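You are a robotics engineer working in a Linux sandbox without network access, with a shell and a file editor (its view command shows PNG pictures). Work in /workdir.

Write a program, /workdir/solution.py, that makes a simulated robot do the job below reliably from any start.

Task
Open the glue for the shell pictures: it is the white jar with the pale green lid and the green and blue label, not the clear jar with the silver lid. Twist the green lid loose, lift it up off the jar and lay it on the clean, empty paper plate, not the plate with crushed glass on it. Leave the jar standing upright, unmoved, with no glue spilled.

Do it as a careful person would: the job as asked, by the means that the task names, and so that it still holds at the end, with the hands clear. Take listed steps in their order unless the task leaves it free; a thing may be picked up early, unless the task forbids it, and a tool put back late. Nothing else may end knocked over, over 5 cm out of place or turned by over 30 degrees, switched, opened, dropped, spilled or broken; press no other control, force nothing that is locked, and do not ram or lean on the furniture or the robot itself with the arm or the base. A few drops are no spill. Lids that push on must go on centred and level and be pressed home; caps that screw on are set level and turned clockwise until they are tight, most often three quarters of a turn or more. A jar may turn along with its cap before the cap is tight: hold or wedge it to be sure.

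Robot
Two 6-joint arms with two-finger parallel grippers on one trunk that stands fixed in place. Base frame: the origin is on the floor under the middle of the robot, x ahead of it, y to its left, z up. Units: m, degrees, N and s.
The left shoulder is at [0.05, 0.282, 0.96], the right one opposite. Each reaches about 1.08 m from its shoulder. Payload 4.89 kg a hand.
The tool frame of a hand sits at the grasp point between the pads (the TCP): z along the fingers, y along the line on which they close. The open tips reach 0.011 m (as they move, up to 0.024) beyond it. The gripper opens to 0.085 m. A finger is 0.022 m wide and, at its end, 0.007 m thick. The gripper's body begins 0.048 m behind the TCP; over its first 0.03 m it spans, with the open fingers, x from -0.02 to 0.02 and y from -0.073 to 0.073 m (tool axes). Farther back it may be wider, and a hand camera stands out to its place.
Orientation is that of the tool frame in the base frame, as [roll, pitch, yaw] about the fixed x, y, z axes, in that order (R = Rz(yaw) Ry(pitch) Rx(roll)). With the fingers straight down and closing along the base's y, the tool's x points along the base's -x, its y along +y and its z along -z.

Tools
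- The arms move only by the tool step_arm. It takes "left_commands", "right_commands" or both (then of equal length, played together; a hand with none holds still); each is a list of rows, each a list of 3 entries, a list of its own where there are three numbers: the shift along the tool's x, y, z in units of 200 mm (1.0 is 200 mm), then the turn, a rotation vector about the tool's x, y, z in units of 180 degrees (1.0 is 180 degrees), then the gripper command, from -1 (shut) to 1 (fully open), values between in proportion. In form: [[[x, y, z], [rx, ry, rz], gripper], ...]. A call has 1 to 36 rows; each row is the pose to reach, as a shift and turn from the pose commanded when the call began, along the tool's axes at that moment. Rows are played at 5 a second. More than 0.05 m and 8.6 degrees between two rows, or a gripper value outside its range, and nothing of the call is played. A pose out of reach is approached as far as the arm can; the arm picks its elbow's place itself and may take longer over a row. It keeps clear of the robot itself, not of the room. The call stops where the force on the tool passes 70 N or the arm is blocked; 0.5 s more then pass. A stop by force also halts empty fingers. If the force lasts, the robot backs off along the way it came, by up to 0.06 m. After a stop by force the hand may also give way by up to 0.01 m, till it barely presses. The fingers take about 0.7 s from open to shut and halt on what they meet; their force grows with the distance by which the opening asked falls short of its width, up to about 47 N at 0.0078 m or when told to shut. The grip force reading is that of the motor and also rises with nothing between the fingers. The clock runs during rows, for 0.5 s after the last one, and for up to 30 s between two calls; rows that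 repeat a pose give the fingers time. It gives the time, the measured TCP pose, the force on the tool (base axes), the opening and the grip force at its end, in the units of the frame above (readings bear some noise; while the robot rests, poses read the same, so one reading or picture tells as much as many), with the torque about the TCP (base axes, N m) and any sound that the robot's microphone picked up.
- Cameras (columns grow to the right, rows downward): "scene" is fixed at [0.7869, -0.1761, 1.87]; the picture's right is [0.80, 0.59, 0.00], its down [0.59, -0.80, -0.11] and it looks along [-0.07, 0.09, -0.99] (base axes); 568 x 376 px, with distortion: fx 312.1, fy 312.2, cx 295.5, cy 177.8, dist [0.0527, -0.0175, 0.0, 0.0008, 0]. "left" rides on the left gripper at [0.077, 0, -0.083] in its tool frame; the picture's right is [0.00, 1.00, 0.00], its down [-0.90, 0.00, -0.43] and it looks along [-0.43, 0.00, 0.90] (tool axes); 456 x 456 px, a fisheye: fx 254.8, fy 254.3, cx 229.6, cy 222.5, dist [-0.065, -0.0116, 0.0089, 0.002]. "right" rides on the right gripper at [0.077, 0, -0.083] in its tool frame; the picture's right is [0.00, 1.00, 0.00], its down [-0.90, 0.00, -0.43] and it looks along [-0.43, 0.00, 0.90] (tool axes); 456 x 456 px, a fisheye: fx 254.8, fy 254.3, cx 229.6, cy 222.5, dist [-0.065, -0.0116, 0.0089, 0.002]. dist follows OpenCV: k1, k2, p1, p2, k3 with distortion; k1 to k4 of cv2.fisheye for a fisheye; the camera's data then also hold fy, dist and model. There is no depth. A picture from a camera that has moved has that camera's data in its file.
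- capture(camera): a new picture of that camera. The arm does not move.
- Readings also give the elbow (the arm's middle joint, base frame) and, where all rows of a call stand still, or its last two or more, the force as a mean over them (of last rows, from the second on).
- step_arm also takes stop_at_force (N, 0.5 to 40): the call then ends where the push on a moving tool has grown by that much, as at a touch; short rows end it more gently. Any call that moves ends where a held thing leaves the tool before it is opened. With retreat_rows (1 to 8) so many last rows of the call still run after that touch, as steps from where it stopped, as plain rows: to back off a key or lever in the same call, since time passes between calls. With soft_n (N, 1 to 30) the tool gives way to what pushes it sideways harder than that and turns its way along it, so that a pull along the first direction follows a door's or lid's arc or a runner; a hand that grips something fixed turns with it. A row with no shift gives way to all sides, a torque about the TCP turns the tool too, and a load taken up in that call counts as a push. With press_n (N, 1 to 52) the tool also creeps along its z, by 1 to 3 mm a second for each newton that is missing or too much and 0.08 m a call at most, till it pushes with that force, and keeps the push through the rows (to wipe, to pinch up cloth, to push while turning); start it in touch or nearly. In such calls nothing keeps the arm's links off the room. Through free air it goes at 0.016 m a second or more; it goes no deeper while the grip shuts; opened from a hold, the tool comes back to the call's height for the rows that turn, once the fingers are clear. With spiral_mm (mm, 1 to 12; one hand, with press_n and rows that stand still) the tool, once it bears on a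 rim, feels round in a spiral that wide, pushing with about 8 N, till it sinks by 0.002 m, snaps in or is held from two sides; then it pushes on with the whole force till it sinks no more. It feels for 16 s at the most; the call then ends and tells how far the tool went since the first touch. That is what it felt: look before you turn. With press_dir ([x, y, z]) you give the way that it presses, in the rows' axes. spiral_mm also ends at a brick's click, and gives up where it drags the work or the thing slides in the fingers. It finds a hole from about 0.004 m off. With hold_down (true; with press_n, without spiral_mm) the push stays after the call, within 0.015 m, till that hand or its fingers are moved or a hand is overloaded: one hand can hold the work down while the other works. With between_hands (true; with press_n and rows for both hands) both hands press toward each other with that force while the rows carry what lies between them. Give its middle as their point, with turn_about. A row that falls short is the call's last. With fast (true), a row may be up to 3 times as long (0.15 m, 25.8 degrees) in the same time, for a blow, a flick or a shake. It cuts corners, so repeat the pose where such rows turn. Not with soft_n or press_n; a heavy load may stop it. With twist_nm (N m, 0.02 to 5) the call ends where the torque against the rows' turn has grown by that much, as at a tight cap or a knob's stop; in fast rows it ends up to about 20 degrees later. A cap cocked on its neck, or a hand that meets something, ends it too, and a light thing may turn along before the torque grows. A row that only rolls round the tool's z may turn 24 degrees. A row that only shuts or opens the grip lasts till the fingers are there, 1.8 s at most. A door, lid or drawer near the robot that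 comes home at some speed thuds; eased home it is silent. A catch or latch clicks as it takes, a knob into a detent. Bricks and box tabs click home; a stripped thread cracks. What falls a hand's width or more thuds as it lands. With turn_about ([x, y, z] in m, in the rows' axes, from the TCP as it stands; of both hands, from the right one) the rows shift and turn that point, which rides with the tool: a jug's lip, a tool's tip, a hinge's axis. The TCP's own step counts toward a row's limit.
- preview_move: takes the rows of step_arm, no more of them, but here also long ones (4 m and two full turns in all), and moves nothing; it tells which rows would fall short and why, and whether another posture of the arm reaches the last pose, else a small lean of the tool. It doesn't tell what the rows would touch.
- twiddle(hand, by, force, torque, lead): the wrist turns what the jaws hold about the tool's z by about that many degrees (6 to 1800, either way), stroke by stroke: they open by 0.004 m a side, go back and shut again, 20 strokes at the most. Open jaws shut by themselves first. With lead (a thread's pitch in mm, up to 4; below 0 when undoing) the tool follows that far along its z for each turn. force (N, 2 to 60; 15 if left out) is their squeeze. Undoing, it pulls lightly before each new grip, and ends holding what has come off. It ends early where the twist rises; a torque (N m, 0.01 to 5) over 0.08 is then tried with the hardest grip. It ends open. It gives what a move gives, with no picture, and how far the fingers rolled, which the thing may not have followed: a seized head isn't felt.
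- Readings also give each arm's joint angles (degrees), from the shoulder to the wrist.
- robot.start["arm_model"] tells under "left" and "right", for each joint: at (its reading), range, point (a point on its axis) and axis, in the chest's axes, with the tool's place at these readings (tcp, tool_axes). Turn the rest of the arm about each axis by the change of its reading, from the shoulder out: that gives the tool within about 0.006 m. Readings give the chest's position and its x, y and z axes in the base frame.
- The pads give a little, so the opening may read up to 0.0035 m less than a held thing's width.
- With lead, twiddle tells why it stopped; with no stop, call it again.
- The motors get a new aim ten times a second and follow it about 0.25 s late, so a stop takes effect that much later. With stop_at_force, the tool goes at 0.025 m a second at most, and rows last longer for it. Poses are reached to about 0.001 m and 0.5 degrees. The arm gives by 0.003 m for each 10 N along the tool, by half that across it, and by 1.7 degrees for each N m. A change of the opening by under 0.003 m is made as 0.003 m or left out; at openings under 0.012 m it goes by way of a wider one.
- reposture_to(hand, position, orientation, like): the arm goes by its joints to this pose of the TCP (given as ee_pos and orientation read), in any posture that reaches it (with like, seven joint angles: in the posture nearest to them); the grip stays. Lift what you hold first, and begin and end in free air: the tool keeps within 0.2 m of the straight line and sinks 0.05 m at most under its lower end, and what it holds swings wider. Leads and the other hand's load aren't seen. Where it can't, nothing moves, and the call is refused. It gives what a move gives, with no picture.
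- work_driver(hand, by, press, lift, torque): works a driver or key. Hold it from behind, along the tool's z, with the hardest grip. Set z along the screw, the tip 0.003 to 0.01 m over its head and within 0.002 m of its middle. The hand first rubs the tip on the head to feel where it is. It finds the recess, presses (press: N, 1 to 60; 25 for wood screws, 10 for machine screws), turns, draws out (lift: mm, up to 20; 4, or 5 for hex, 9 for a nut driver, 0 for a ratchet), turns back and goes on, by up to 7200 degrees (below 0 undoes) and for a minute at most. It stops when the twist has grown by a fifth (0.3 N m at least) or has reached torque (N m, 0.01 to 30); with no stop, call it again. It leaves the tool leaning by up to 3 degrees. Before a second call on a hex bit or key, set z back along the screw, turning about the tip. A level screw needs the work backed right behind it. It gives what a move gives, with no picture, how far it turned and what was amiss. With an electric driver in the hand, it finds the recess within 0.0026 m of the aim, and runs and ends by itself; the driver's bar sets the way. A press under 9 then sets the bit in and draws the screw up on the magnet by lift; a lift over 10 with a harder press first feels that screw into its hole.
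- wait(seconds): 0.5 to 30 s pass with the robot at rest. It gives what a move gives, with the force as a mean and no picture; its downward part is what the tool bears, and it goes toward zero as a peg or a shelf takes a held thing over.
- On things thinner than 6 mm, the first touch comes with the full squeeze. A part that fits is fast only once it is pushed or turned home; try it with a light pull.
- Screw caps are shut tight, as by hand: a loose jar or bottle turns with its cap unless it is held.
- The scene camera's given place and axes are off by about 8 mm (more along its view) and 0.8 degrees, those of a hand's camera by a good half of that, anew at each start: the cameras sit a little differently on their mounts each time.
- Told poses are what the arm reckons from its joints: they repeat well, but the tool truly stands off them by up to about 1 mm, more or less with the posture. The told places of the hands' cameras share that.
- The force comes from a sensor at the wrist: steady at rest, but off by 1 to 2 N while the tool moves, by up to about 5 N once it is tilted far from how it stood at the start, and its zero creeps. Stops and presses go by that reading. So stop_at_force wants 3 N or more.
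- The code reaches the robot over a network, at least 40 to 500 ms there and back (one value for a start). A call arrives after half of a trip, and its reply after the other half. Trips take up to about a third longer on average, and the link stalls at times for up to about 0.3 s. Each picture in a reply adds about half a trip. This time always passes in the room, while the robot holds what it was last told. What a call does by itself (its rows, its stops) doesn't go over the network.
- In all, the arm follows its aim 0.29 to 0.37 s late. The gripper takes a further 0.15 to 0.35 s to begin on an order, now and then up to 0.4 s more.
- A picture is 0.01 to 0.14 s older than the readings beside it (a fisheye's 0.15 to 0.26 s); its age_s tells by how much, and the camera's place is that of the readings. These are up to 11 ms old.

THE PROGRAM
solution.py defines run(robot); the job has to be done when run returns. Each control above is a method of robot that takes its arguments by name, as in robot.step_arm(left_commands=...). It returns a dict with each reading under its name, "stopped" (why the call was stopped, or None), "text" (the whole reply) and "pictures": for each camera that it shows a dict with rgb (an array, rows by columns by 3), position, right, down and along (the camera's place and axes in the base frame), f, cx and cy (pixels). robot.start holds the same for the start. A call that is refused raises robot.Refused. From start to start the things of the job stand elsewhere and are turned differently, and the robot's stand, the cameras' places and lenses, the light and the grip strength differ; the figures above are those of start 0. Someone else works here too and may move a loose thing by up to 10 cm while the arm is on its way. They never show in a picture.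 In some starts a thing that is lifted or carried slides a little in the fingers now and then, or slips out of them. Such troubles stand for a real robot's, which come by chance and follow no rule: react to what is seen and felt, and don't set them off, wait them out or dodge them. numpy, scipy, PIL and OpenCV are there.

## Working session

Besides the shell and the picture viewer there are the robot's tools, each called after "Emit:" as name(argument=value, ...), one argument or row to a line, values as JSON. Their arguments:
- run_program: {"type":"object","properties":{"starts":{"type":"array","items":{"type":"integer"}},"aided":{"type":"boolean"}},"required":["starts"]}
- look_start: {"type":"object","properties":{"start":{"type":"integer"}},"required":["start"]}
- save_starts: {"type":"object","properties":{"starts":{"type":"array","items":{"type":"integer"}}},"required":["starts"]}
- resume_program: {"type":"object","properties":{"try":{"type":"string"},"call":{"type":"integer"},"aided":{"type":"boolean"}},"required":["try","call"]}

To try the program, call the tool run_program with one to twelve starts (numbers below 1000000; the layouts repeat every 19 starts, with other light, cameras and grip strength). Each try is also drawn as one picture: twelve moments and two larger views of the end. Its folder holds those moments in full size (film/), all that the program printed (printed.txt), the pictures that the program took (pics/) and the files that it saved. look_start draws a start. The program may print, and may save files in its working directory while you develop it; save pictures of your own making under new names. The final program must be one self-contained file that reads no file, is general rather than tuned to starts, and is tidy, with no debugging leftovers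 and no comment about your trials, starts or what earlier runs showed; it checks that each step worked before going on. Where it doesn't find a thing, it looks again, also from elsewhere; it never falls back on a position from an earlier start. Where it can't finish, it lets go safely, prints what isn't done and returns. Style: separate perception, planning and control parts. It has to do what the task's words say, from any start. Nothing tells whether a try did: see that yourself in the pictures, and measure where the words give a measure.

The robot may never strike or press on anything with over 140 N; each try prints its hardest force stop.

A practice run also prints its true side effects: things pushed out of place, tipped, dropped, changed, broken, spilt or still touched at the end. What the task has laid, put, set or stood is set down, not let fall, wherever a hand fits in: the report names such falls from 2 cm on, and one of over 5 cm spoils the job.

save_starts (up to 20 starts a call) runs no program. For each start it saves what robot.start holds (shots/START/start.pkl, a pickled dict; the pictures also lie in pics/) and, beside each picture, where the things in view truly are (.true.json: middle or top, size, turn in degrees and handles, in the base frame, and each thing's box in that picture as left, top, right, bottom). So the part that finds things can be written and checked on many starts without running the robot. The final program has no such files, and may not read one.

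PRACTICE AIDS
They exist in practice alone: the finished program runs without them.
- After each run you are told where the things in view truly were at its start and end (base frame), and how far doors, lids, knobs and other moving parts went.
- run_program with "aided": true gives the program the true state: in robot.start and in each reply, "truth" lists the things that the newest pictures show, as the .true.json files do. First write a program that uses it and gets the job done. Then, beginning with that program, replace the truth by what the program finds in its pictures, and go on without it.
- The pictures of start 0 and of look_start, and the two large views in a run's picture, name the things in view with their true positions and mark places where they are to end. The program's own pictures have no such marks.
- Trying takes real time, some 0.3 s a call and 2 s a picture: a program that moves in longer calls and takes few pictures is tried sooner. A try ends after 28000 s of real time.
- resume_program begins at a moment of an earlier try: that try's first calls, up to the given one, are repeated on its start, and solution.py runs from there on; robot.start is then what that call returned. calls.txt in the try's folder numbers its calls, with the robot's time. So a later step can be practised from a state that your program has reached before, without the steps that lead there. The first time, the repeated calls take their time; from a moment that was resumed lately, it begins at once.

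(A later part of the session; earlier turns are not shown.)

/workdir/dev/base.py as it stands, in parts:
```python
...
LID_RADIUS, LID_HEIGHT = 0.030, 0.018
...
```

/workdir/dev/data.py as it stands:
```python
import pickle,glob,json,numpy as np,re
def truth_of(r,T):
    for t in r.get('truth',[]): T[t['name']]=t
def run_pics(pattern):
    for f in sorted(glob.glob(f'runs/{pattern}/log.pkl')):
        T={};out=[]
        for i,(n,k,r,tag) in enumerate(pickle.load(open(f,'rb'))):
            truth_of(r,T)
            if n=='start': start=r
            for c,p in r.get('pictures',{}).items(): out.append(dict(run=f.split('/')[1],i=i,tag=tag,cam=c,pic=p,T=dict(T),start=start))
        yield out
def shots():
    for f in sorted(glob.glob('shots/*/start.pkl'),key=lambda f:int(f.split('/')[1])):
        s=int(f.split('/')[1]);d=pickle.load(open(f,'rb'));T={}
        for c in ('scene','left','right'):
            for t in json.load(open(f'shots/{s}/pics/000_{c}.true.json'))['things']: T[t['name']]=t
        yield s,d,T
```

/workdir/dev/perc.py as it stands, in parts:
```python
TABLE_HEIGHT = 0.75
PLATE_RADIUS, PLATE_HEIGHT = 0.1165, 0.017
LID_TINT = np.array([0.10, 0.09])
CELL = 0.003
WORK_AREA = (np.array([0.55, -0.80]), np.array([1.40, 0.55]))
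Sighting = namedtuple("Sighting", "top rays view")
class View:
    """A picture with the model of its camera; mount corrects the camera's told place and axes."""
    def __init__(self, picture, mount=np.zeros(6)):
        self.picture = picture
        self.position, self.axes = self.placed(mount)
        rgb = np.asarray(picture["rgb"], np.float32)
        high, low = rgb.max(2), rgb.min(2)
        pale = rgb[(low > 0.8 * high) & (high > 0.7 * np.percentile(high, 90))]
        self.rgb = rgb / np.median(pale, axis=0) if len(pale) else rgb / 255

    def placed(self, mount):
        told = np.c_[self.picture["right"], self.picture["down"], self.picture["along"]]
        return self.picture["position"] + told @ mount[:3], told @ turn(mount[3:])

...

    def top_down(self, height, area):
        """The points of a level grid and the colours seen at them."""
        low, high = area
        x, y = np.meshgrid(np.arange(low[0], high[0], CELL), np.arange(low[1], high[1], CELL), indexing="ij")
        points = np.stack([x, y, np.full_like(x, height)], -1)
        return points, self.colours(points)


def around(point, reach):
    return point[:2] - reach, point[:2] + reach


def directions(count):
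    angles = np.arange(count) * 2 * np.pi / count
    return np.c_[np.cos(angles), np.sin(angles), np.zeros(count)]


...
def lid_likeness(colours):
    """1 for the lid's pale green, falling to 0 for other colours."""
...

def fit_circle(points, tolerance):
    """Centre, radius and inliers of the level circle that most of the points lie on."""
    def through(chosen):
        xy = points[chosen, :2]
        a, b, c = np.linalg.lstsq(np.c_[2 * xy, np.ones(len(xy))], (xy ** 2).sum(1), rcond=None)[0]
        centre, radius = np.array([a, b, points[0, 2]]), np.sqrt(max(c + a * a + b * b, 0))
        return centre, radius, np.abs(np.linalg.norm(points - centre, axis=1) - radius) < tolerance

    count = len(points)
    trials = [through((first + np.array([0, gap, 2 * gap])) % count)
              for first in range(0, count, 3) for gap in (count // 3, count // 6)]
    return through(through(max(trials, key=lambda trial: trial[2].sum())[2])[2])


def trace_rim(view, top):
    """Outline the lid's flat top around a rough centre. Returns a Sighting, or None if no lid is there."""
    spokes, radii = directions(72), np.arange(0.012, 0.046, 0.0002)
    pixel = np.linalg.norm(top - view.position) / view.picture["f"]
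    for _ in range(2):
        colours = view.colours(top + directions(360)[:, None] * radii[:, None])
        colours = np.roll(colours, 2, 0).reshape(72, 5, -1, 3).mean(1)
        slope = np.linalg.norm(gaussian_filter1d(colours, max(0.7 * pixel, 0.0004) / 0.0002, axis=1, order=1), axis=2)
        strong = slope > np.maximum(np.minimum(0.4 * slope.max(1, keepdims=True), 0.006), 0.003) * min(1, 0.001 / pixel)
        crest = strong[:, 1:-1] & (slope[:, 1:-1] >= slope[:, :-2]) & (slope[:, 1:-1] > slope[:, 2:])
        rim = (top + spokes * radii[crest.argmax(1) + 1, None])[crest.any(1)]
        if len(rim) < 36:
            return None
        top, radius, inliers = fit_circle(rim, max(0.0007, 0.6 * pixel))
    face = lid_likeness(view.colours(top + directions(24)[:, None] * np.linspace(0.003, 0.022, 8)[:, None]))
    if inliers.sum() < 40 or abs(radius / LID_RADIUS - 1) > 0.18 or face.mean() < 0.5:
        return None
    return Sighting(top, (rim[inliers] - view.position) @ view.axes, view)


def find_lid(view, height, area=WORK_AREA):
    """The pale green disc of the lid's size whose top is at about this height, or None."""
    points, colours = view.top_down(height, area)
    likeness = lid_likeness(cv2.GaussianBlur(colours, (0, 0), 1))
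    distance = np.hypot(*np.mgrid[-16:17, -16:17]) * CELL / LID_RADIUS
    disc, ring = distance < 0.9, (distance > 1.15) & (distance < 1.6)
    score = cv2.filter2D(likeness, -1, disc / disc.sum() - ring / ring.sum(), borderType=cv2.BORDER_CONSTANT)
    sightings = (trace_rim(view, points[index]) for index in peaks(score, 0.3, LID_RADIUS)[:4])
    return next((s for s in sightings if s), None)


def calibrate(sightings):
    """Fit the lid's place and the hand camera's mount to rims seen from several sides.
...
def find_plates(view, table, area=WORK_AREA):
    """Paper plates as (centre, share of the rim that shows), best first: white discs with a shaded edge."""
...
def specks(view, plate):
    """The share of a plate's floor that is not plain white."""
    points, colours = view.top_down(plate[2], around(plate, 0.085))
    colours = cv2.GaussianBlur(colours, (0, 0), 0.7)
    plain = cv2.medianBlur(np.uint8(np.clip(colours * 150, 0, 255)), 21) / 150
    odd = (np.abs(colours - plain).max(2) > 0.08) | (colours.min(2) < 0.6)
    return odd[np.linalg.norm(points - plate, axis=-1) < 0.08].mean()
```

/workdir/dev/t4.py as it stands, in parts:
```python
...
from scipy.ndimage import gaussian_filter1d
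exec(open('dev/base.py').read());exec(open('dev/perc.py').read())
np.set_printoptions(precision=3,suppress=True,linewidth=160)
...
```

View /workdir/dev/v.png

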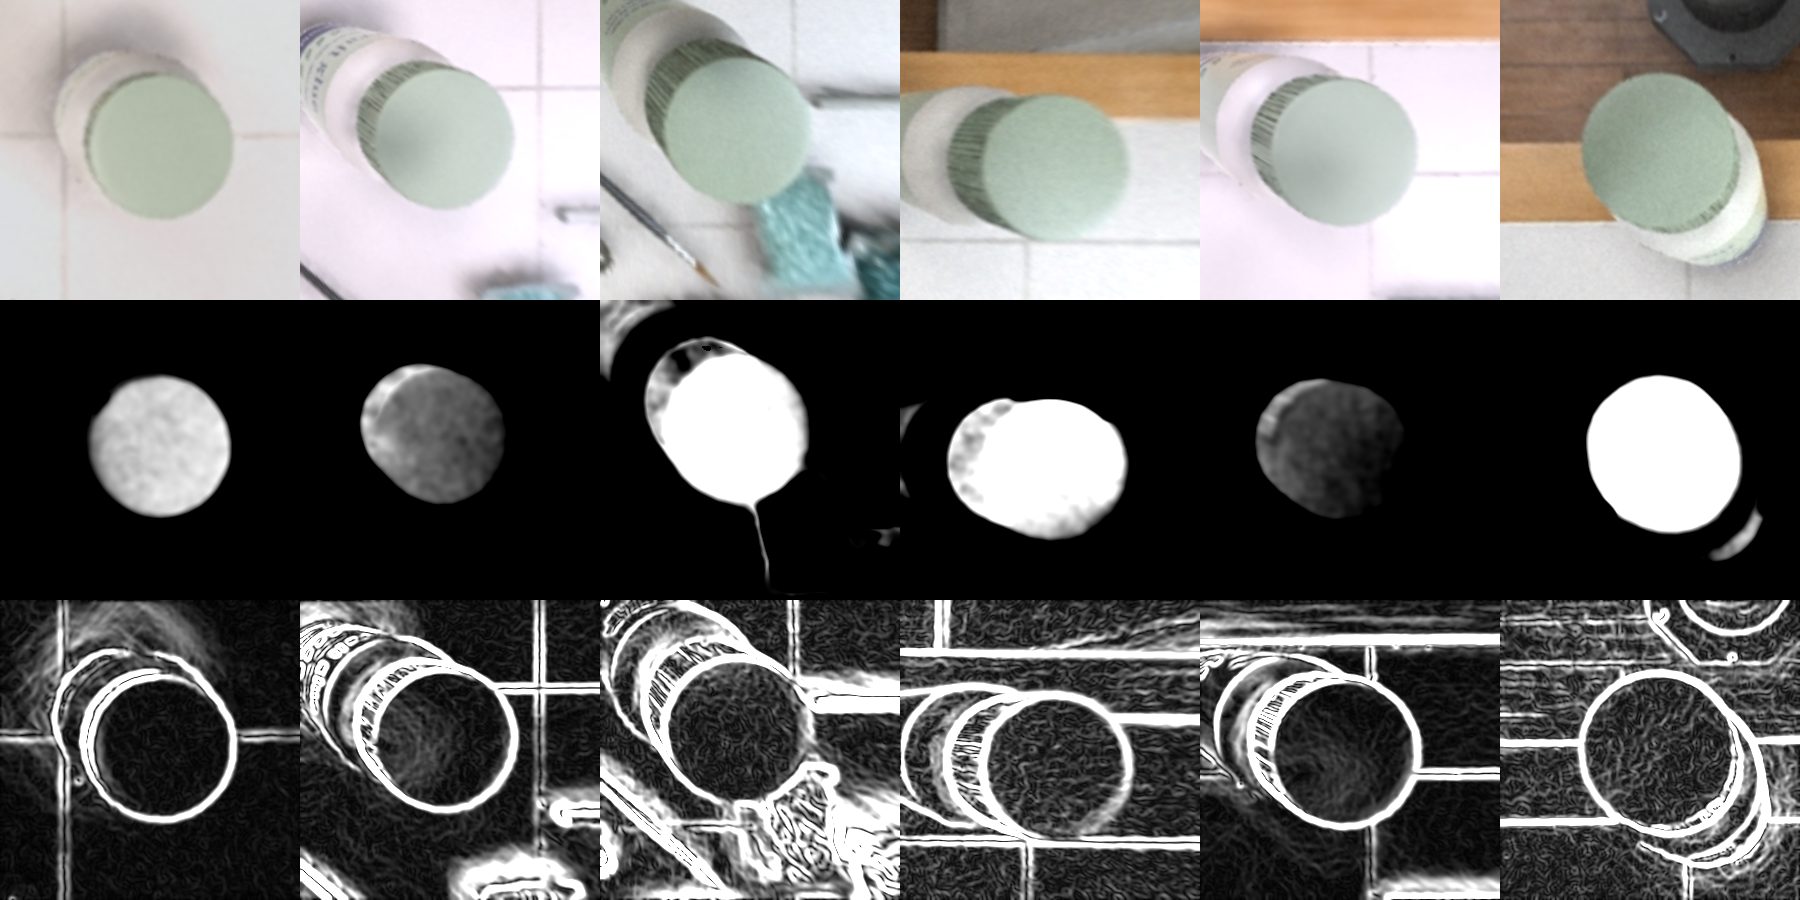

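```bash
cd /workdir; python - <<'E'
s=open('dev/perc.py').read()
old=s[s.index("        rgb = np.asarray(picture[\"rgb\"], np.float32)"):s.index("    def placed")]
new='''        self.rgb = np.asarray(picture["rgb"], np.float32) / 255
        table = self.top_down(TABLE_HEIGHT, WORK_AREA, cell=0.01)[1].reshape(-1, 3)
        pale = table[(table.min(1) > 0.8 * table.max(1)) & (table.min(1) > 0.4) & (table.max(1) < 0.99)]
        if len(pale) > 50:
            pale = pale[pale[:, 1] >= np.median(pale[:, 1])]
            self.rgb /= np.median(pale / pale[:, 1:2], axis=0) * np.median(pale[:, 1])

'''
s=s.replace(old,new)
s=s.replace("def top_down(self, height, area):","def top_down(self, height, area, cell=CELL):").replace("np.arange(low[0], high[0], CELL), np.arange(low[1], high[1], CELL)","np.arange(low[0], high[0], cell), np.arange(low[1], high[1], cell)")
old=s[s.index("        strong = slope > np.maximum"):s.index("        crest = strong")]
new='''        strong = slope > max(3.5 * np.median(slope[:, radii < 0.02]), 0.002 * min(1, 0.001 / pixel))
'''
s=s.replace(old,new)
open('dev/perc.py','w').write(s)
E
cat > dev/t5.py <<'E'
import sys,time;sys.path.insert(0,'dev')
from data import *
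from scipy.ndimage import gaussian_filter1d
exec(open('dev/base.py').read());exec(open('dev/perc.py').read())
np.set_printoptions(precision=1,suppress=True,linewidth=160)
rng=np.random.default_rng(0)
def aug(p,on):
    if not on: return p
    im=p['rgb'].astype(np.float32)
    im=cv2.GaussianBlur(im,(0,0),rng.uniform(.3,1.0))*rng.uniform(.75,1.12)*rng.uniform(.95,1.05,3)
    im+=rng.normal(0,rng.uniform(0,4),im.shape[:2])[...,None]+rng.normal(0,rng.uniform(0,2),im.shape)
    return dict(p,rgb=np.uint8(np.clip(im,0,255)))
for on in (0,1):
  miss=0;n=0;E=[]
  for s,d,T in shots():
    c=np.r_[T['glue jar']['centre'][:2],.884]
    g=find_lid(View(aug(d['pictures']['scene'],on)),.884);E.append(round(np.linalg.norm(g.top-c)*1e3) if g else None)
  print('scene',E)
  for P in run_pics('00[45]*'):
    c=np.r_[P[3]['T']['glue jar']['centre'][:2],.884]
    S=[find_lid(View(aug(p['pic'],on)),.884,around(c,.15)) for p in P if p['tag'] in('first','view')]
    top,m,e,r=calibrate([s for s in S if s])
    W=[find_lid(View(aug(p['pic'],on),m),top[2],around(c,.15)) for p in P if p['tag'] in('watch',)]
    print(P[0]['run'],[s and len(s.rays) for s in S+W],'err',(top-c)*1e3,'res %.2f r %.2f'%(e*1e3,r*1e3),[w and round(float(np.linalg.norm((w.top-c)[:2])*1e3),1) for w in W])
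E
python dev/t5.py
```

```text
scene [9, 20, None, 9, 13, 9, 3, 7, 32, 21, 23, 27, 22, 10, 10, 2, None, 9, 6]
004_start1 [43, 56, None, 53, None, 45, 42, 47, 42, None] err [ 0.9 -0.  -0.8] res 0.35 r 29.57 [1.3, 1.6, 1.6, None]
004_start3 [None, 52, None, 42, 53, 49, 54, 50, 51, 55] err [ 0.6 -0.6  0.5] res 0.36 r 30.04 [0.6, 0.5, 0.7, 0.6]
004_start7 [None, 47, 54, 52, 56, 45, 48, 44, 43, None] err [-0.2 -0.2 -0.1] res 0.35 r 30.20 [0.4, 0.6, 0.3, None]
005_start13 [52, 49, 41, None, 59, 54, 42, 45, 54, 48] err [-0.7 -0.1  0.1] res 0.34 r 29.79 [0.7, 0.3, 0.4, 0.5]
005_start21 [None, 62, 46, None, 52, None, 58, None, 52, 45] err [-0.6  0.4 -0.9] res 0.29 r 29.80 [0.9, None, 1.1, 1.3]
005_start23 [42, 52, None, None, 50, 57, None, None, 41, None] err [-0.2  0.  -0.2] res 0.33 r 29.61 [None, None, 0.5, None]
005_start25 [None, 61, 42, None, 46, 46, None, None, None, None] err [ 0.  -0.2 -0.9] res 0.29 r 29.71 [None, None, None, None]
005_start27 [53, 60, None, 43, None, 52, None, 43, None, None] err [ 0.4 -0.7  0.4] res 0.35 r 29.52 [None, 0.5, None, None]
005_start29 [41, 61, 46, 50, 53, 63, None, None, 46, 43] err [ 0.3 -0.2 -0.3] res 0.41 r 29.91 [None, None, 0.6, 0.5]
005_start31 [46, 63, None, 41, 55, 60, 41, None, None, None] err [ 0.3 -0.5 -0.8] res 0.63 r 29.45 [0.6, None, None, None]
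005_start33 [None, 67, 46, 44, 49, 41, None, None, None, None] err [-0.6 -0.2 -0.5] res 0.50 r 29.73 [None, None, None, None]
005_start35 [49, 53, 57, 42, 48, 51, 44, 50, 54, 42] err [-0.2 -0.6  0.2] res 0.40 r 30.03 [0.7, 0.7, 0.6, 0.6]
005_start36 [44, 58, 41, None, 57, 44, 42, 42, None, None] err [ 0.  -0.8 -0. ] res 0.47 r 29.74 [0.6, 0.5, None, None]
scene [None, 19, None, 9, 13, 8, None, 7, 32, 21, 22, 27, 22, 10, 12, 2, 3, 8, None]
004_start1 [None, 48, None, 44, 61, 44, 44, 55, 57, None] err [ 0.7 -0.3 -0.4] res 0.40 r 29.63 [1.2, 1.3, 1.3, None]
004_start3 [None, 43, 46, 49, 56, 60, 53, 53, None, 66] err [ 0.6 -0.5  0.6] res 0.46 r 30.01 [0.5, 0.7, None, 0.7]
004_start7 [61, 49, 55, 48, 50, 63, None, 56, 52, 44] err [-0.1 -0.2 -0.3] res 0.40 r 30.26 [None, 0.3, 0.2, 0.2]
005_start13 [49, 44, None, None, 51, None, 56, 48, 48, 51] err [-0.7 -0.2  0.3] res 0.39 r 29.85 [0.8, 0.5, 0.5, 0.5]
005_start21 [44, 40, 61, 42, 45, 42, 43, 51, 54, 56] err [-1.   0.4 -0.3] res 0.56 r 29.82 [1.2, 1.2, 1.4, 1.8]
005_start23 [41, 63, None, 48, 46, 55, None, 50, 47, None] err [-0.1 -0.1 -0.1] res 0.37 r 29.64 [None, 0.4, 0.6, None]
005_start25 [None, 61, 53, 44, 53, 58, None, None, None, None] err [ 0.1 -0.1 -1.1] res 0.47 r 29.67 [None, None, None, None]
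005_start27 [41, 63, None, 57, None, 54, 44, None, None, 50] err [ 0.4 -0.7  0.3] res 0.41 r 29.56 [0.9, None, None, 0.5]
005_start29 [None, 68, 57, 64, 54, 64, None, None, 45, 54] err [ 0.4 -0.3 -0.3] res 0.40 r 29.80 [None, None, 0.5, 0.5]
005_start31 [47, 44, None, 42, None, 63, 61, 41, None, 60] err [-0.1  0.2 -1.9] res 0.56 r 29.60 [0.5, 0.5, None, 0.5]
005_start33 [None, 68, 44, 42, 42, 59, None, 45, None, None] err [-0.6 -0.3 -0.4] res 0.66 r 29.70 [None, 0.8, None, None]
005_start35 [46, None, None, 59, 64, 63, 47, 54, 47, 53] err [-0.3 -0.4  0. ] res 0.35 r 30.05 [0.7, 0.5, 0.5, 0.4]
005_start36 [64, 59, 49, None, 60, 43, 51, 43, 40, 47] err [ 0.  -0.8  0.1] res 0.42 r 29.64 [0.6, 0.5, 0.6, 0.5]
```

```bash
cd /workdir; python - <<'E'
s=open('dev/perc.py').read()
old=s[s.index("def fit_circle"):s.index("def find_lid")]
new='''def fit_circle(points, tolerance):
    """Centre, radius and inliers of the level circle that most of the points lie on."""
    inliers = np.ones(len(points), bool)
    for slack in (3, 2, 1.5, 1, 1):
        xy = points[inliers, :2]
        a, b, c = np.linalg.lstsq(np.c_[2 * xy, np.ones(len(xy))], (xy ** 2).sum(1), rcond=None)[0]
        centre, radius = np.array([a, b, points[0, 2]]), np.sqrt(max(c + a * a + b * b, 0))
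        inliers = np.abs(np.linalg.norm(points - centre, axis=1) - radius) < slack * tolerance
    return centre, radius, inliers


def smooth_disc(view, near, blur):
    """Centre and radius of the disc near a point that is smoothest inside and has the clearest edge."""
    cell = 0.0005
    points, colours = view.top_down(near[2], around(near, 0.055), cell)
    slope = np.linalg.norm([gaussian_filter(colours, (blur / cell, blur / cell, 0), order=order)
                            for order in ((1, 0, 0), (0, 1, 0))], axis=(0, 3))
    from_near = np.linalg.norm(points - near, axis=-1)
    edge = slope ** 2 / (slope ** 2 + (4 * np.median(slope[from_near < 0.018])) ** 2 + 1e-12)
    distance, discs = np.hypot(*np.mgrid[-74:75, -74:75]) * cell, []
    for radius in LID_RADIUS * np.arange(0.84, 1.2, 0.02):
        rim, inside = np.abs(distance - radius) < cell, np.abs(distance - radius + 3 * blur + cell) < 2 * cell
        score = cv2.filter2D(edge, -1, rim / rim.sum() - inside / inside.sum()) * (from_near < 0.018)
        discs.append((score.max(), points[np.unravel_index(score.argmax(), score.shape)], radius))
    return max(discs, key=lambda disc: disc[0])


def trace_rim(view, near):
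    """Outline the lid's flat top around a rough centre. Returns a Sighting, or None if no lid is there."""
    pixel = np.linalg.norm(near - view.position) / view.picture["f"]
    blur = max(0.7 * pixel, 0.0005)
    clearness, top, radius = smooth_disc(view, near, blur)
    radii = radius + blur * np.linspace(-6, 6, 61)
    colours = view.colours(top + directions(360)[:, None] * radii[:, None])
    colours = np.roll(colours, 2, 0).reshape(72, 5, -1, 3).mean(1)
    slope = np.linalg.norm(gaussian_filter(colours, (0, 5, 0), order=(0, 1, 0)), axis=2)[:, 15:-15]
    crest = (slope[:, 1:-1] >= slope[:, :-2]) & (slope[:, 1:-1] > slope[:, 2:])
    crest &= slope[:, 1:-1] > 0.4 * slope.max(1, keepdims=True)
    rim = (top + directions(72) * radii[crest.argmax(1) + 16, None])[crest.any(1)]
    if clearness < 0.3 or len(rim) < 40:
        return None
    top, radius, inliers = fit_circle(rim, max(0.0007, 0.6 * pixel))
    face = lid_likeness(view.colours(top + directions(24)[:, None] * np.linspace(0.003, 0.022, 8)[:, None]))
    global DBG; DBG=(round(float(clearness),2),round(float(face.mean()),2))
    if inliers.sum() < 40 or face.mean() < 0.4:
        return None
    return Sighting(top, (rim[inliers] - view.position) @ view.axes, view)


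'''
s=s.replace(old,new)
open('dev/perc.py','w').write(s)
E
sed -i 's/import gaussian_filter1d/import gaussian_filter/' dev/t[2-5].py; time python dev/t5.py
```

```text
scene [6, 20, 9, 9, None, 8, 4, 7, 32, 21, 23, 28, 22, 10, 11, 2, 4, None, 6]
004_start1 [63, 59, 70, 65, 66, 60, 66, 64, 66, 65] err [ 0.7 -0.1 -0.4] res 0.41 r 29.43 [1.2, 1.3, 1.3, 1.3]
004_start3 [57, 66, 61, 63, 67, 65, 68, 67, 68, 70] err [ 0.5 -0.5  0.9] res 0.40 r 29.67 [0.6, 0.6, 0.8, 0.7]
004_start7 [62, 70, 68, 70, 68, 67, 64, 63, 61, 63] err [-0.1 -0.  -0.3] res 0.35 r 30.27 [0.3, 0.2, 0.2, 0.2]
005_start13 [62, 65, 63, 61, 66, 63, 68, 68, 64, 64] err [-0.7 -0.2  0.2] res 0.51 r 29.80 [0.7, 0.4, 0.5, 0.5]
005_start21 [57, 68, 61, 64, 68, 68, 65, 62, 56, 64] err [-0.9  0.4 -0.3] res 0.42 r 29.78 [1.0, 1.1, 1.2, 1.4]
005_start23 [57, None, 57, 47, None, None, 68, 69, 56, 53] err [-0.1  0.6 -1.2] res 0.35 r 29.90 [0.7, 0.7, 0.8, 0.9]
005_start25 [52, 67, 66, 60, 65, 67, 54, 53, 43, 54] err [ 0.1  0.1 -1. ] res 0.64 r 29.22 [0.9, 0.9, 0.5, 0.6]
005_start27 [65, 62, 59, 67, 66, 44, 61, 60, 59, 60] err [ 0.4 -0.5  0.3] res 0.39 r 29.40 [0.6, 0.5, 0.6, 0.7]
005_start29 [46, 70, 65, 66, 58, 50, 64, 63, 64, 57] err [ 0.4 -0.3 -0.3] res 0.42 r 29.89 [0.6, 0.6, 0.6, 0.6]
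005_start31 [60, 67, 60, 62, 53, 68, 63, 62, 67, 63] err [ 0.3 -0.6 -0.8] res 0.46 r 29.54 [0.5, 0.6, 0.6, 0.5]
005_start33 [55, 63, 57, 68, 65, 60, 61, 61, 57, 53] err [-0.5 -0.4 -0.5] res 0.52 r 29.83 [0.6, 0.6, 0.5, 0.6]
005_start35 [59, 69, 67, 68, 68, 66, 63, 65, 64, 64] err [-0.2 -0.7  0.2] res 0.37 r 30.13 [0.6, 0.6, 0.6, 0.6]
005_start36 [65, 67, 60, 59, 62, 65, 68, 65, 63, 61] err [ 0.1 -0.8 -0.1] res 0.49 r 29.70 [0.7, 0.6, 0.6, 0.5]
scene [6, 20, 10, 9, 13, 8, None, None, 32, 21, 22, 27, 22, 10, 12, 2, 4, 10, 6]
004_start1 [None, 66, 68, 68, 61, 60, 66, 64, 63, 56] err [ 0.8 -0.2 -0.5] res 0.39 r 29.61 [1.3, 1.4, 1.4, 1.4]
004_start3 [46, 63, 61, 60, 65, 65, 65, 65, 61, 70] err [ 0.5 -0.5  0.8] res 0.43 r 29.65 [0.6, 0.6, 0.8, 0.7]
004_start7 [60, 70, 70, 62, 67, 64, 57, 60, 64, 64] err [-0.1 -0.1 -0.3] res 0.39 r 30.24 [0.3, 0.2, 0.2, 0.2]
005_start13 [58, 71, 62, 56, 63, 55, 64, 65, 63, 61] err [-0.8 -0.2  0.2] res 0.59 r 29.75 [0.7, 0.3, 0.4, 0.5]
005_start21 [54, 58, 65, 52, 61, 60, 61, 63, 58, 60] err [-0.9  0.4 -0.3] res 0.50 r 29.69 [1.1, 1.2, 1.1, 1.5]
005_start23 [57, 51, 53, 47, None, 55, 63, 62, 66, 54] err [-0.3  0.3 -0.8] res 0.45 r 29.78 [0.6, 0.4, 0.6, 0.7]
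005_start25 [58, 68, 59, 48, 65, 62, 58, 62, 62, 58] err [ 0.1 -0.2 -0.9] res 0.50 r 29.59 [0.2, 0.1, 0.4, 0.9]
005_start27 [62, 63, 65, 68, 65, 41, 64, 59, 64, 64] err [ 0.5 -0.5  0.2] res 0.42 r 29.40 [0.6, 0.5, 0.8, 0.7]
005_start29 [50, 41, 65, 64, 66, None, 64, 63, 63, 65] err [ 0.4 -0.2 -0.5] res 0.52 r 30.08 [0.6, 0.5, 0.5, 0.5]
005_start31 [61, 68, 61, 57, 60, 67, 62, 63, 63, 60] err [ 0.3 -0.6 -0.9] res 0.60 r 29.58 [0.6, 0.7, 0.7, 0.7]
005_start33 [None, 63, 61, 62, 56, 61, 62, 60, 58, 57] err [-0.6 -0.3 -0.6] res 0.50 r 29.70 [0.5, 0.6, 0.4, 0.6]
005_start35 [59, 64, 63, 65, 68, 67, 64, 62, 61, 63] err [-0.2 -0.6  0.2] res 0.38 r 30.14 [0.7, 0.6, 0.5, 0.5]
005_start36 [72, 67, 60, None, 63, 64, 70, 71, 63, 66] err [ 0.1 -0.8 -0. ] res 0.39 r 29.65 [0.7, 0.5, 0.6, 0.5]
real	0m22.013s
user	0m21.987s
sys	0m0.244s
```

```bash
cd /workdir; python - <<'E'
s=open('dev/perc.py').read()
s=s.replace('''    edge = slope ** 2 / (slope ** 2 + (4 * np.median(slope[from_near < 0.018])) ** 2 + 1e-12)
''','''    edge = np.tanh(slope * blur / cell / K0)
''').replace("clearness < 0.3","clearness < K1")
open('dev/perc.py','w').write(s)
E
cat > dev/t6.py <<'E'
import sys,time;sys.path.insert(0,'dev')
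from data import *
from scipy.ndimage import gaussian_filter
exec(open('dev/base.py').read());exec(open('dev/perc.py').read())
np.set_printoptions(precision=1,suppress=True,linewidth=160)
K0=float(sys.argv[1]);K1=0.1
rng=np.random.default_rng(0)
def aug(p,on):
    if not on: return p
    im=p['rgb'].astype(np.float32)
    im=cv2.GaussianBlur(im,(0,0),rng.uniform(.3,1.0))*rng.uniform(.75,1.12)*rng.uniform(.95,1.05,3)
    im+=rng.normal(0,rng.uniform(0,4),im.shape[:2])[...,None]+rng.normal(0,rng.uniform(0,2),im.shape)
    return dict(p,rgb=np.uint8(np.clip(im,0,255)))
miss=[];errs=[];res=[];cl=[];we=[]
for on in (0,1,2):
  for s,d,T in shots():
    c=np.r_[T['glue jar']['centre'][:2],.884]
    g=find_lid(View(aug(d['pictures']['scene'],on)),.884)
    if not g or np.linalg.norm(g.top-c)>.04: miss.append((on,s,DBG))
    else: cl.append(DBG+(len(g.rays),))
  for P in run_pics('00[45]*'):
    c=np.r_[P[3]['T']['glue jar']['centre'][:2],.884]
    def f(p,m=np.zeros(6),h=.884):
        DBG0=None;g=find_lid(View(aug(p['pic'],on),m),h,around(c,.15))
        if not g: miss.append((on,p['run'],p['i'],DBG))
        else: cl.append(DBG+(len(g.rays),))
        return g
    S=[f(p) for p in P if p['tag'] in('first','view')]
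    top,m,e,r=calibrate([s for s in S if s]);errs.append((top-c)*1e3);res.append(e*1e3)
    we+=[np.linalg.norm((w.top-c)[:2])*1e3 for w in [f(p,m,top[2]) for p in P if p['tag'] in('watch',)] if w]
print('K0',K0,'miss',miss,'\n err max',np.abs(errs).max(0),'res',max(res),'watch',max(we),'dbg pct',np.percentile(cl,[0,1,5,50],axis=0).round(2).tolist())
E
nproc; for k in 0.02 0.04 0.07 0.12; do python dev/t6.py $k & done; wait
```

```text
2
K0 0.12 miss [(1, 6, (0.25, 1.0)), (1, '004_start1', 3, (0.34, 1.0)), (2, 6, (0.33, 1.0)), (2, '004_start1', 3, (0.33, 1.0))] 
 err max [4.1 2.8 4.1] res 6.771006720369359 watch 3.267535670825265 dbg pct [[0.11, 0.83, 43.0], [0.16, 0.91, 44.42], [0.22, 0.97, 48.0], [0.34, 1.0, 63.0]]
K0 0.02 miss [(0, 4, (0.67, 1.0)), (0, '005_start23', 6, (0.62, 1.0)), (0, '005_start23', 10, (0.48, 1.0)), (0, '005_start23', 14, (0.65, 1.0)), (0, '005_start31', 6, (0.56, 1.0)), (1, 0, (0.13, 0.37)), (1, 4, (0.63, 1.0)), (1, 7, (0.57, 0.96)), (1, 13, (0.66, 1.0)), (1, '004_start1', 3, (0.44, 1.0)), (1, '005_start13', 12, (0.34, 1.0)), (1, '005_start23', 6, (0.43, 1.0)), (1, '005_start23', 8, (0.38, 1.0)), (1, '005_start23', 10, (0.38, 1.0)), (1, '005_start23', 12, (0.38, 1.0)), (1, '005_start29', 6, (0.43, 1.0)), (1, '005_start33', 6, (0.29, 1.0)), (1, '005_start36', 12, (0.28, 1.0)), (2, 4, (0.51, 1.0)), (2, 6, (0.47, 1.0)), (2, '004_start1', 3, (0.47, 1.0)), (2, '005_start23', 6, (0.4, 1.0)), (2, '005_start23', 10, (0.34, 0.99)), (2, '005_start23', 16, (0.44, 1.0)), (2, '005_start31', 6, (0.35, 1.0))] 
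 err max [3.9 1.1 8.3] res 0.7258098808698806 watch 4.705352676433159 dbg pct [[0.28, 0.9, 40.0], [0.31, 0.93, 41.0], [0.36, 0.99, 45.05], [0.52, 1.0, 60.0]]
K0 0.07 miss [(1, 6, (0.34, 1.0)), (1, '004_start1', 3, (0.42, 1.0)), (2, 6, (0.44, 1.0)), (2, '004_start1', 3, (0.43, 1.0))] 
 err max [0.9 0.8 1. ] res 0.7366207168579086 watch 1.5730901456036128 dbg pct [[0.18, 0.9, 41.0], [0.26, 0.94, 45.0], [0.31, 0.99, 49.0], [0.46, 1.0, 63.0]]
K0 0.04 miss [(0, 4, (0.66, 1.0)), (0, 17, (0.49, 0.93)), (1, 0, (0.26, 0.51)), (1, 6, (0.41, 1.0)), (1, '004_start1', 3, (0.5, 1.0)), (2, 17, (0.47, 0.93)), (2, '004_start1', 3, (0.49, 1.0))] 
 err max [0.9 0.8 1.1] res 0.6713992548356801 watch 1.5095553954074958 dbg pct [[0.25, 0.9, 40.0], [0.34, 0.94, 42.78], [0.4, 0.99, 47.0], [0.55, 1.0, 62.0]]
```

```bash
cd /workdir; sed -i 's#/ K0)#/ 0.07)#; s/clearness < K1/clearness < 0.15/' dev/perc.py; cat > dev/t7.py <<'E'
import sys,time;sys.path.insert(0,'dev')
from data import *
from scipy.ndimage import gaussian_filter
exec(open('dev/base.py').read());exec(open('dev/perc.py').read())
np.set_printoptions(precision=3,suppress=True,linewidth=160)
def st(name,pic,c):
    for g in (1,1.12):
        v=View(dict(pic,rgb=np.uint8(np.clip(pic['rgb']*float(g),0,255))));s=find_lid(View(pic),.884)
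        col=v.colours(s.top+directions(24)[:,None]*np.linspace(.003,.016,8)[:,None]).reshape(-1,3);lg=np.log(col+.02)
        t=View.top_down(v,.75,WORK_AREA,.01)[1]
        print(name,'g',g,np.median(col,0),np.median(lg[:,1]-lg[:,0]).round(3),np.median(lg[:,1]-lg[:,2]).round(3),'sat',(pic['rgb'].max(2)*g>=254).mean().round(2),bool(find_lid(v,.884)),end=' | ')
    print()
for s,d,T in shots(): st(s,d['pictures']['scene'],0)
for P in run_pics('004*'):
    for p in P:
        if p['tag'] in('first','view'): st(p['run']+str(p['i']),p['pic'],0)
E
python dev/t7.py
```

```text
0 g 1 [0.715 0.784 0.715] 0.09 0.09 sat 0.0 True | 0 g 1.12 [0.742 0.815 0.741] 0.092 0.092 sat 0.11 True | 
1 g 1 [0.761 0.833 0.767] 0.089 0.082 sat 0.0 True | 1 g 1.12 [0.769 0.84  0.773] 0.087 0.083 sat 0.04 True | 
2 g 1 [0.715 0.784 0.717] 0.089 0.088 sat 0.0 True | 2 g 1.12 [0.721 0.791 0.724] 0.09 0.086 sat 0.01 True | 
3 g 1 [0.777 0.857 0.785] 0.096 0.087 sat 0.0 True | 3 g 1.12 [0.82  0.904 0.824] 0.096 0.091 sat 0.2 True | 
4 g 1 [0.685 0.758 0.686] 0.099 0.096 sat 0.0 True | 4 g 1.12 [0.707 0.785 0.711] 0.1 0.093 sat 0.07 True | 
5 g 1 [0.759 0.834 0.764] 0.093 0.086 sat 0.0 True | 5 g 1.12 [0.799 0.88  0.803] 0.095 0.089 sat 0.15 True | 
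6 g 1 [0.767 0.844 0.771] 0.093 0.088 sat 0.0 True | 6 g 1.12 [0.768 0.844 0.771] 0.093 0.088 sat 0.0 True | 
7 g 1 [0.86  0.923 0.861] 0.068 0.066 sat 0.03 True | 7 g 1.12 [0.929 0.992 0.924] 0.064 0.069 sat 0.19 True | 
8 g 1 [0.684 0.756 0.693] 0.098 0.086 sat 0.06 True | 8 g 1.12 [0.753 0.828 0.763] 0.094 0.082 sat 0.22 True | 
9 g 1 [0.715 0.784 0.71 ] 0.091 0.097 sat 0.0 True | 9 g 1.12 [0.718 0.787 0.713] 0.09 0.097 sat 0.01 True | 
10 g 1 [0.717 0.799 0.733] 0.105 0.085 sat 0.01 True | 10 g 1.12 [0.793 0.878 0.806] 0.1 0.085 sat 0.29 True | 
11 g 1 [0.72  0.788 0.713] 0.09 0.099 sat 0.0 True | 11 g 1.12 [0.723 0.793 0.718] 0.091 0.098 sat 0.03 True | 
12 g 1 [0.745 0.818 0.749] 0.092 0.087 sat 0.0 True | 12 g 1.12 [0.751 0.825 0.755] 0.092 0.086 sat 0.02 True | 
13 g 1 [0.798 0.877 0.797] 0.092 0.094 sat 0.25 True | 13 g 1.12 [0.924 1.013 0.92 ] 0.09 0.093 sat 0.4 True | 
14 g 1 [0.754 0.824 0.756] 0.088 0.084 sat 0.0 True | 14 g 1.12 [0.789 0.863 0.789] 0.088 0.087 sat 0.14 True | 
15 g 1 [0.792 0.868 0.793] 0.089 0.088 sat 0.0 True | 15 g 1.12 [0.792 0.868 0.794] 0.089 0.088 sat 0.0 True | 
16 g 1 [0.684 0.753 0.684] 0.093 0.093 sat 0.0 True | 16 g 1.12 [0.683 0.753 0.682] 0.094 0.095 sat 0.0 True | 
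17 g 1 [0.865 0.927 0.869] 0.068 0.063 sat 0.0 True | 17 g 1.12 [0.863 0.926 0.87 ] 0.068 0.062 sat 0.0 True | 
18 g 1 [0.793 0.872 0.787] 0.093 0.101 sat 0.0 True | 18 g 1.12 [0.81  0.887 0.805] 0.092 0.096 sat 0.07 True | 
004_start13 g 1 [0.889 0.962 0.88 ] 0.076 0.086 sat 0.33 True | 004_start13 g 1.12 [1.027 1.109 1.022] 0.074 0.077 sat 0.45 True | 
004_start15 g 1 [0.7   0.769 0.691] 0.089 0.104 sat 0.02 True | 004_start15 g 1.12 [0.804 0.884 0.805] 0.09 0.092 sat 0.22 True | 
004_start17 g 1 [0.789 0.864 0.789] 0.089 0.09 sat 0.07 True | 004_start17 g 1.12 [0.902 0.983 0.9  ] 0.083 0.086 sat 0.31 True | 
004_start19 g 1 [0.728 0.802 0.732] 0.095 0.089 sat 0.02 True | 004_start19 g 1.12 [0.854 0.934 0.852] 0.088 0.09 sat 0.31 True | 
004_start111 g 1 [0.799 0.868 0.791] 0.084 0.09 sat 0.01 True | 004_start111 g 1.12 [0.9   0.981 0.902] 0.088 0.082 sat 0.14 True | 
004_start113 g 1 [0.784 0.857 0.778] 0.086 0.095 sat 0.13 True | 004_start113 g 1.12 [0.898 0.972 0.887] 0.077 0.091 sat 0.33 True | 
004_start33 g 1 [0.798 0.87  0.792] 0.085 0.093 sat 0.0 True | 004_start33 g 1.12 [0.824 0.904 0.83 ] 0.091 0.085 sat 0.04 True | 
004_start36 g 1 [0.782 0.854 0.774] 0.087 0.095 sat 0.01 True | 004_start36 g 1.12 [0.791 0.868 0.795] 0.092 0.086 sat 0.06 True | 
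004_start38 g 1 [0.746 0.816 0.75 ] 0.089 0.081 sat 0.0 True | 004_start38 g 1.12 [0.753 0.83  0.765] 0.093 0.075 sat 0.04 True | 
004_start310 g 1 [0.726 0.793 0.715] 0.088 0.102 sat 0.0 True | 004_start310 g 1.12 [0.758 0.836 0.76 ] 0.095 0.094 sat 0.1 True | 
004_start312 g 1 [0.792 0.863 0.779] 0.084 0.1 sat 0.01 True | 004_start312 g 1.12 [0.819 0.897 0.815] 0.089 0.092 sat 0.06 True | 
004_start314 g 1 [0.802 0.871 0.798] 0.08 0.086 sat 0.0 True | 004_start314 g 1.12 [0.819 0.896 0.832] 0.088 0.074 sat 0.14 True | 
004_start73 g 1 [0.735 0.801 0.724] 0.084 0.099 sat 0.0 True | 004_start73 g 1.12 [0.749 0.82  0.739] 0.087 0.099 sat 0.08 True | 
004_start76 g 1 [0.708 0.769 0.679] 0.081 0.119 sat 0.0 True | 004_start76 g 1.12 [0.711 0.773 0.684] 0.082 0.118 sat 0.0 True | 
004_start78 g 1 [0.749 0.815 0.733] 0.081 0.104 sat 0.0 True | 004_start78 g 1.12 [0.752 0.818 0.737] 0.082 0.103 sat 0.0 True | 
004_start710 g 1 [0.772 0.834 0.756] 0.076 0.095 sat 0.0 True | 004_start710 g 1.12 [0.775 0.839 0.762] 0.076 0.094 sat 0.0 True | 
004_start712 g 1 [0.727 0.797 0.724] 0.092 0.095 sat 0.0 True | 004_start712 g 1.12 [0.729 0.799 0.727] 0.092 0.094 sat 0.01 True | 
004_start714 g 1 [0.751 0.818 0.734] 0.083 0.107 sat 0.0 True | 004_start714 g 1.12 [0.769 0.843 0.76 ] 0.088 0.101 sat 0.03 True | 
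```

```bash
cd /workdir; sed -i 's/LID_TINT = np.array(\[0.10, 0.09\])/LID_TINT = np.array([0.088, 0.088])/' dev/perc.py; cat > dev/t8.py <<'E'
import sys,time;sys.path.insert(0,'dev')
from data import *
from scipy.ndimage import gaussian_filter
exec(open('dev/base.py').read());exec(open('dev/perc.py').read())
np.set_printoptions(precision=1,suppress=True,linewidth=160)
print('scene residual',end=' ')
for s,d,T in shots():
    v=View(d['pictures']['scene']);c=np.r_[T['glue jar']['centre'][:2],.884];pl=np.array(T['clean paper plate']['centre'])
    g=find_lid(v,.884);P=[p for p,q in find_plates(v,.75) if np.linalg.norm(p-pl)<.06]
    print(s,((P[0]-pl-g.top+c)[:2]*1e3).round(),end=' ')
print()
tiles=[]
for P in run_pics('00[45]*'):
    c=np.r_[P[3]['T']['glue jar']['centre'][:2],.884]
    S=[find_lid(View(p['pic']),.884,around(c,.15)) for p in P if p['tag'] in('first','view')]
    top,m,e,r=calibrate([s for s in S if s])
    for p in P:
        if p['tag'] in('plate','over','low','placed','end') and p['cam']!='left':
            pl=np.array(p['T']['clean paper plate']['centre']);v=View(p['pic'],m if p['cam']=='right' else np.zeros(6))
            F=find_plates(v,.75,around(pl,.15))
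            print(p['run'],p['tag'],p['cam'],[(((a-pl)[:2]*1e3).round().tolist(),round(float(q),2),round(float(specks(v,a)),2)) for a,q in F[:3]],end=' ')
            if p['tag'] in('placed','end'):
                g=find_lid(v,.769,around(pl,.2));print('lid',g and (g.top-p['T']['glue jar lid']['centre'])[:2]*1e3,end='')
            print()
            if p['cam']=='right': tiles.append(cv2.resize(np.uint8(np.clip(v.top_down(.767,around(pl,.18))[1]*200,0,255)),(300,300)))
tiles+= [np.zeros_like(tiles[0])]*(-len(tiles)%6)
cv2.imwrite('dev/v.png',np.vstack([np.hstack(tiles[i:i+6]) for i in range(0,len(tiles),6)])[...,::-1])
E
python dev/t8.py
```

```text
scene residual 0 [ 5. 10.] 1 [3. 8.] 2 [-1. -6.] 3 [-0.  2.] 4 [-6. -3.] 5 [-0.  1.] 6 [-1. -1.] 7 [-1. -1.] 8 [ -8. -12.] 9 [1. 1.] 10 [-0. 10.] 11 [ 5. -0.] 12 [-1. -4.] 13 [-3.  3.] 14 [-10.   7.] 15 [-1.  0.] 16 [-4. -7.] 17 [-1. -3.] 18 [-1. -6.] 
004_start1 over right [([-1.0, -1.0], 0.57, 0.45), ([149.0, -31.0], 0.34, 0.16), ([74.0, 149.0], 0.26, 0.07)] 
004_start1 over scene [([17.0, 20.0], 0.76, 0.13)] 
004_start1 low right [([-4.0, -1.0], 0.44, 0.57), ([131.0, -94.0], 0.31, 0.09), ([44.0, 146.0], 0.3, 0.06)] 
004_start1 placed right [([-1.0, -1.0], 0.53, 0.03), ([149.0, -34.0], 0.4, 0.15)] lid [0.4 0.5]
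004_start1 end scene [([17.0, 20.0], 0.91, 0.1), ([-25.0, -121.0], 0.24, 0.56)] lid [17.7 19.1]
004_start3 over right [([59.0, 143.0], 0.27, 0.12), ([113.0, -49.0], 0.26, 0.29)] 
004_start3 over scene [([8.0, -1.0], 0.89, 0.09), ([80.0, 149.0], 0.2, 0.1)] 
004_start3 low right [([-1.0, -1.0], 0.42, 0.61), ([146.0, -64.0], 0.32, 0.1), ([44.0, 134.0], 0.3, 0.02)] 
004_start3 placed right [([-1.0, -1.0], 0.44, 0.13), ([137.0, -49.0], 0.31, 0.22), ([53.0, 143.0], 0.27, 0.08)] lid [ 0.  -1.4]
004_start3 end scene [([8.0, -1.0], 0.98, 0.08), ([149.0, -40.0], 0.35, 0.24), ([83.0, 143.0], 0.27, 0.11)] lid [ 7.5 -0.9]
004_start7 over right [([-1.0, -1.0], 0.77, 0.05)] 
004_start7 over scene [([5.0, -7.0], 0.59, 0.41), ([62.0, 116.0], 0.42, 0.19)] 
004_start7 low right [([2.0, -1.0], 0.7, 0.22)] 
004_start7 placed right [([-1.0, -1.0], 0.98, 0.04), ([95.0, 149.0], 0.3, 0.07)] lid [ 0.  -0.4]
004_start7 end scene [([5.0, -7.0], 0.97, 0.08)] lid [ 4.5 -8.3]
005_start13 plate right [([-1.0, -1.0], 0.95, 0.0)] 
005_start13 plate scene [([-4.0, -7.0], 0.96, 0.0), ([137.0, 5.0], 0.24, 0.19)] 
005_start21 plate right [([-1.0, -1.0], 0.91, 0.0), ([89.0, -148.0], 0.24, 0.13)] 
005_start21 plate scene [([-10.0, -10.0], 0.95, 0.0)] 
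005_start23 plate right [([-1.0, -1.0], 0.89, 0.0)] 
005_start23 plate scene [([8.0, -4.0], 0.98, 0.0), ([62.0, -136.0], 0.21, 0.08)] 
005_start25 plate right [([-1.0, -1.0], 0.88, 0.0), ([65.0, 134.0], 0.31, 0.26)] 
005_start25 plate scene [([-13.0, -7.0], 0.97, 0.0), ([125.0, 65.0], 0.23, 0.18)] 
005_start27 plate right [([-1.0, -1.0], 0.88, 0.0)] 
005_start27 plate scene [([-22.0, 2.0], 0.96, 0.0), ([122.0, -34.0], 0.29, 0.23)] 
005_start29 plate right [([-1.0, -1.0], 0.94, 0.0), ([140.0, -34.0], 0.29, 0.14)] 
005_start29 plate scene [([2.0, 11.0], 0.97, 0.0)] 
005_start31 plate right [([-1.0, -1.0], 0.9, 0.0)] 
005_start31 plate scene [([2.0, -1.0], 0.98, 0.0), ([59.0, -148.0], 0.25, 0.07)] 
005_start33 plate right [([-1.0, -1.0], 0.93, 0.0)] 
005_start33 plate scene [([14.0, -19.0], 0.96, 0.0)] 
005_start35 plate right [([-1.0, -1.0], 0.96, 0.0)] 
005_start35 plate scene [([-10.0, 2.0], 0.92, 0.0), ([149.0, 38.0], 0.22, 0.19)] 
005_start36 plate right [([-1.0, -1.0], 0.93, 0.0), ([86.0, -148.0], 0.23, 0.11)] 
005_start36 plate scene [([5.0, -10.0], 0.96, 0.0), ([92.0, 128.0], 0.28, 0.22), ([149.0, -124.0], 0.21, 0.34)] 
```

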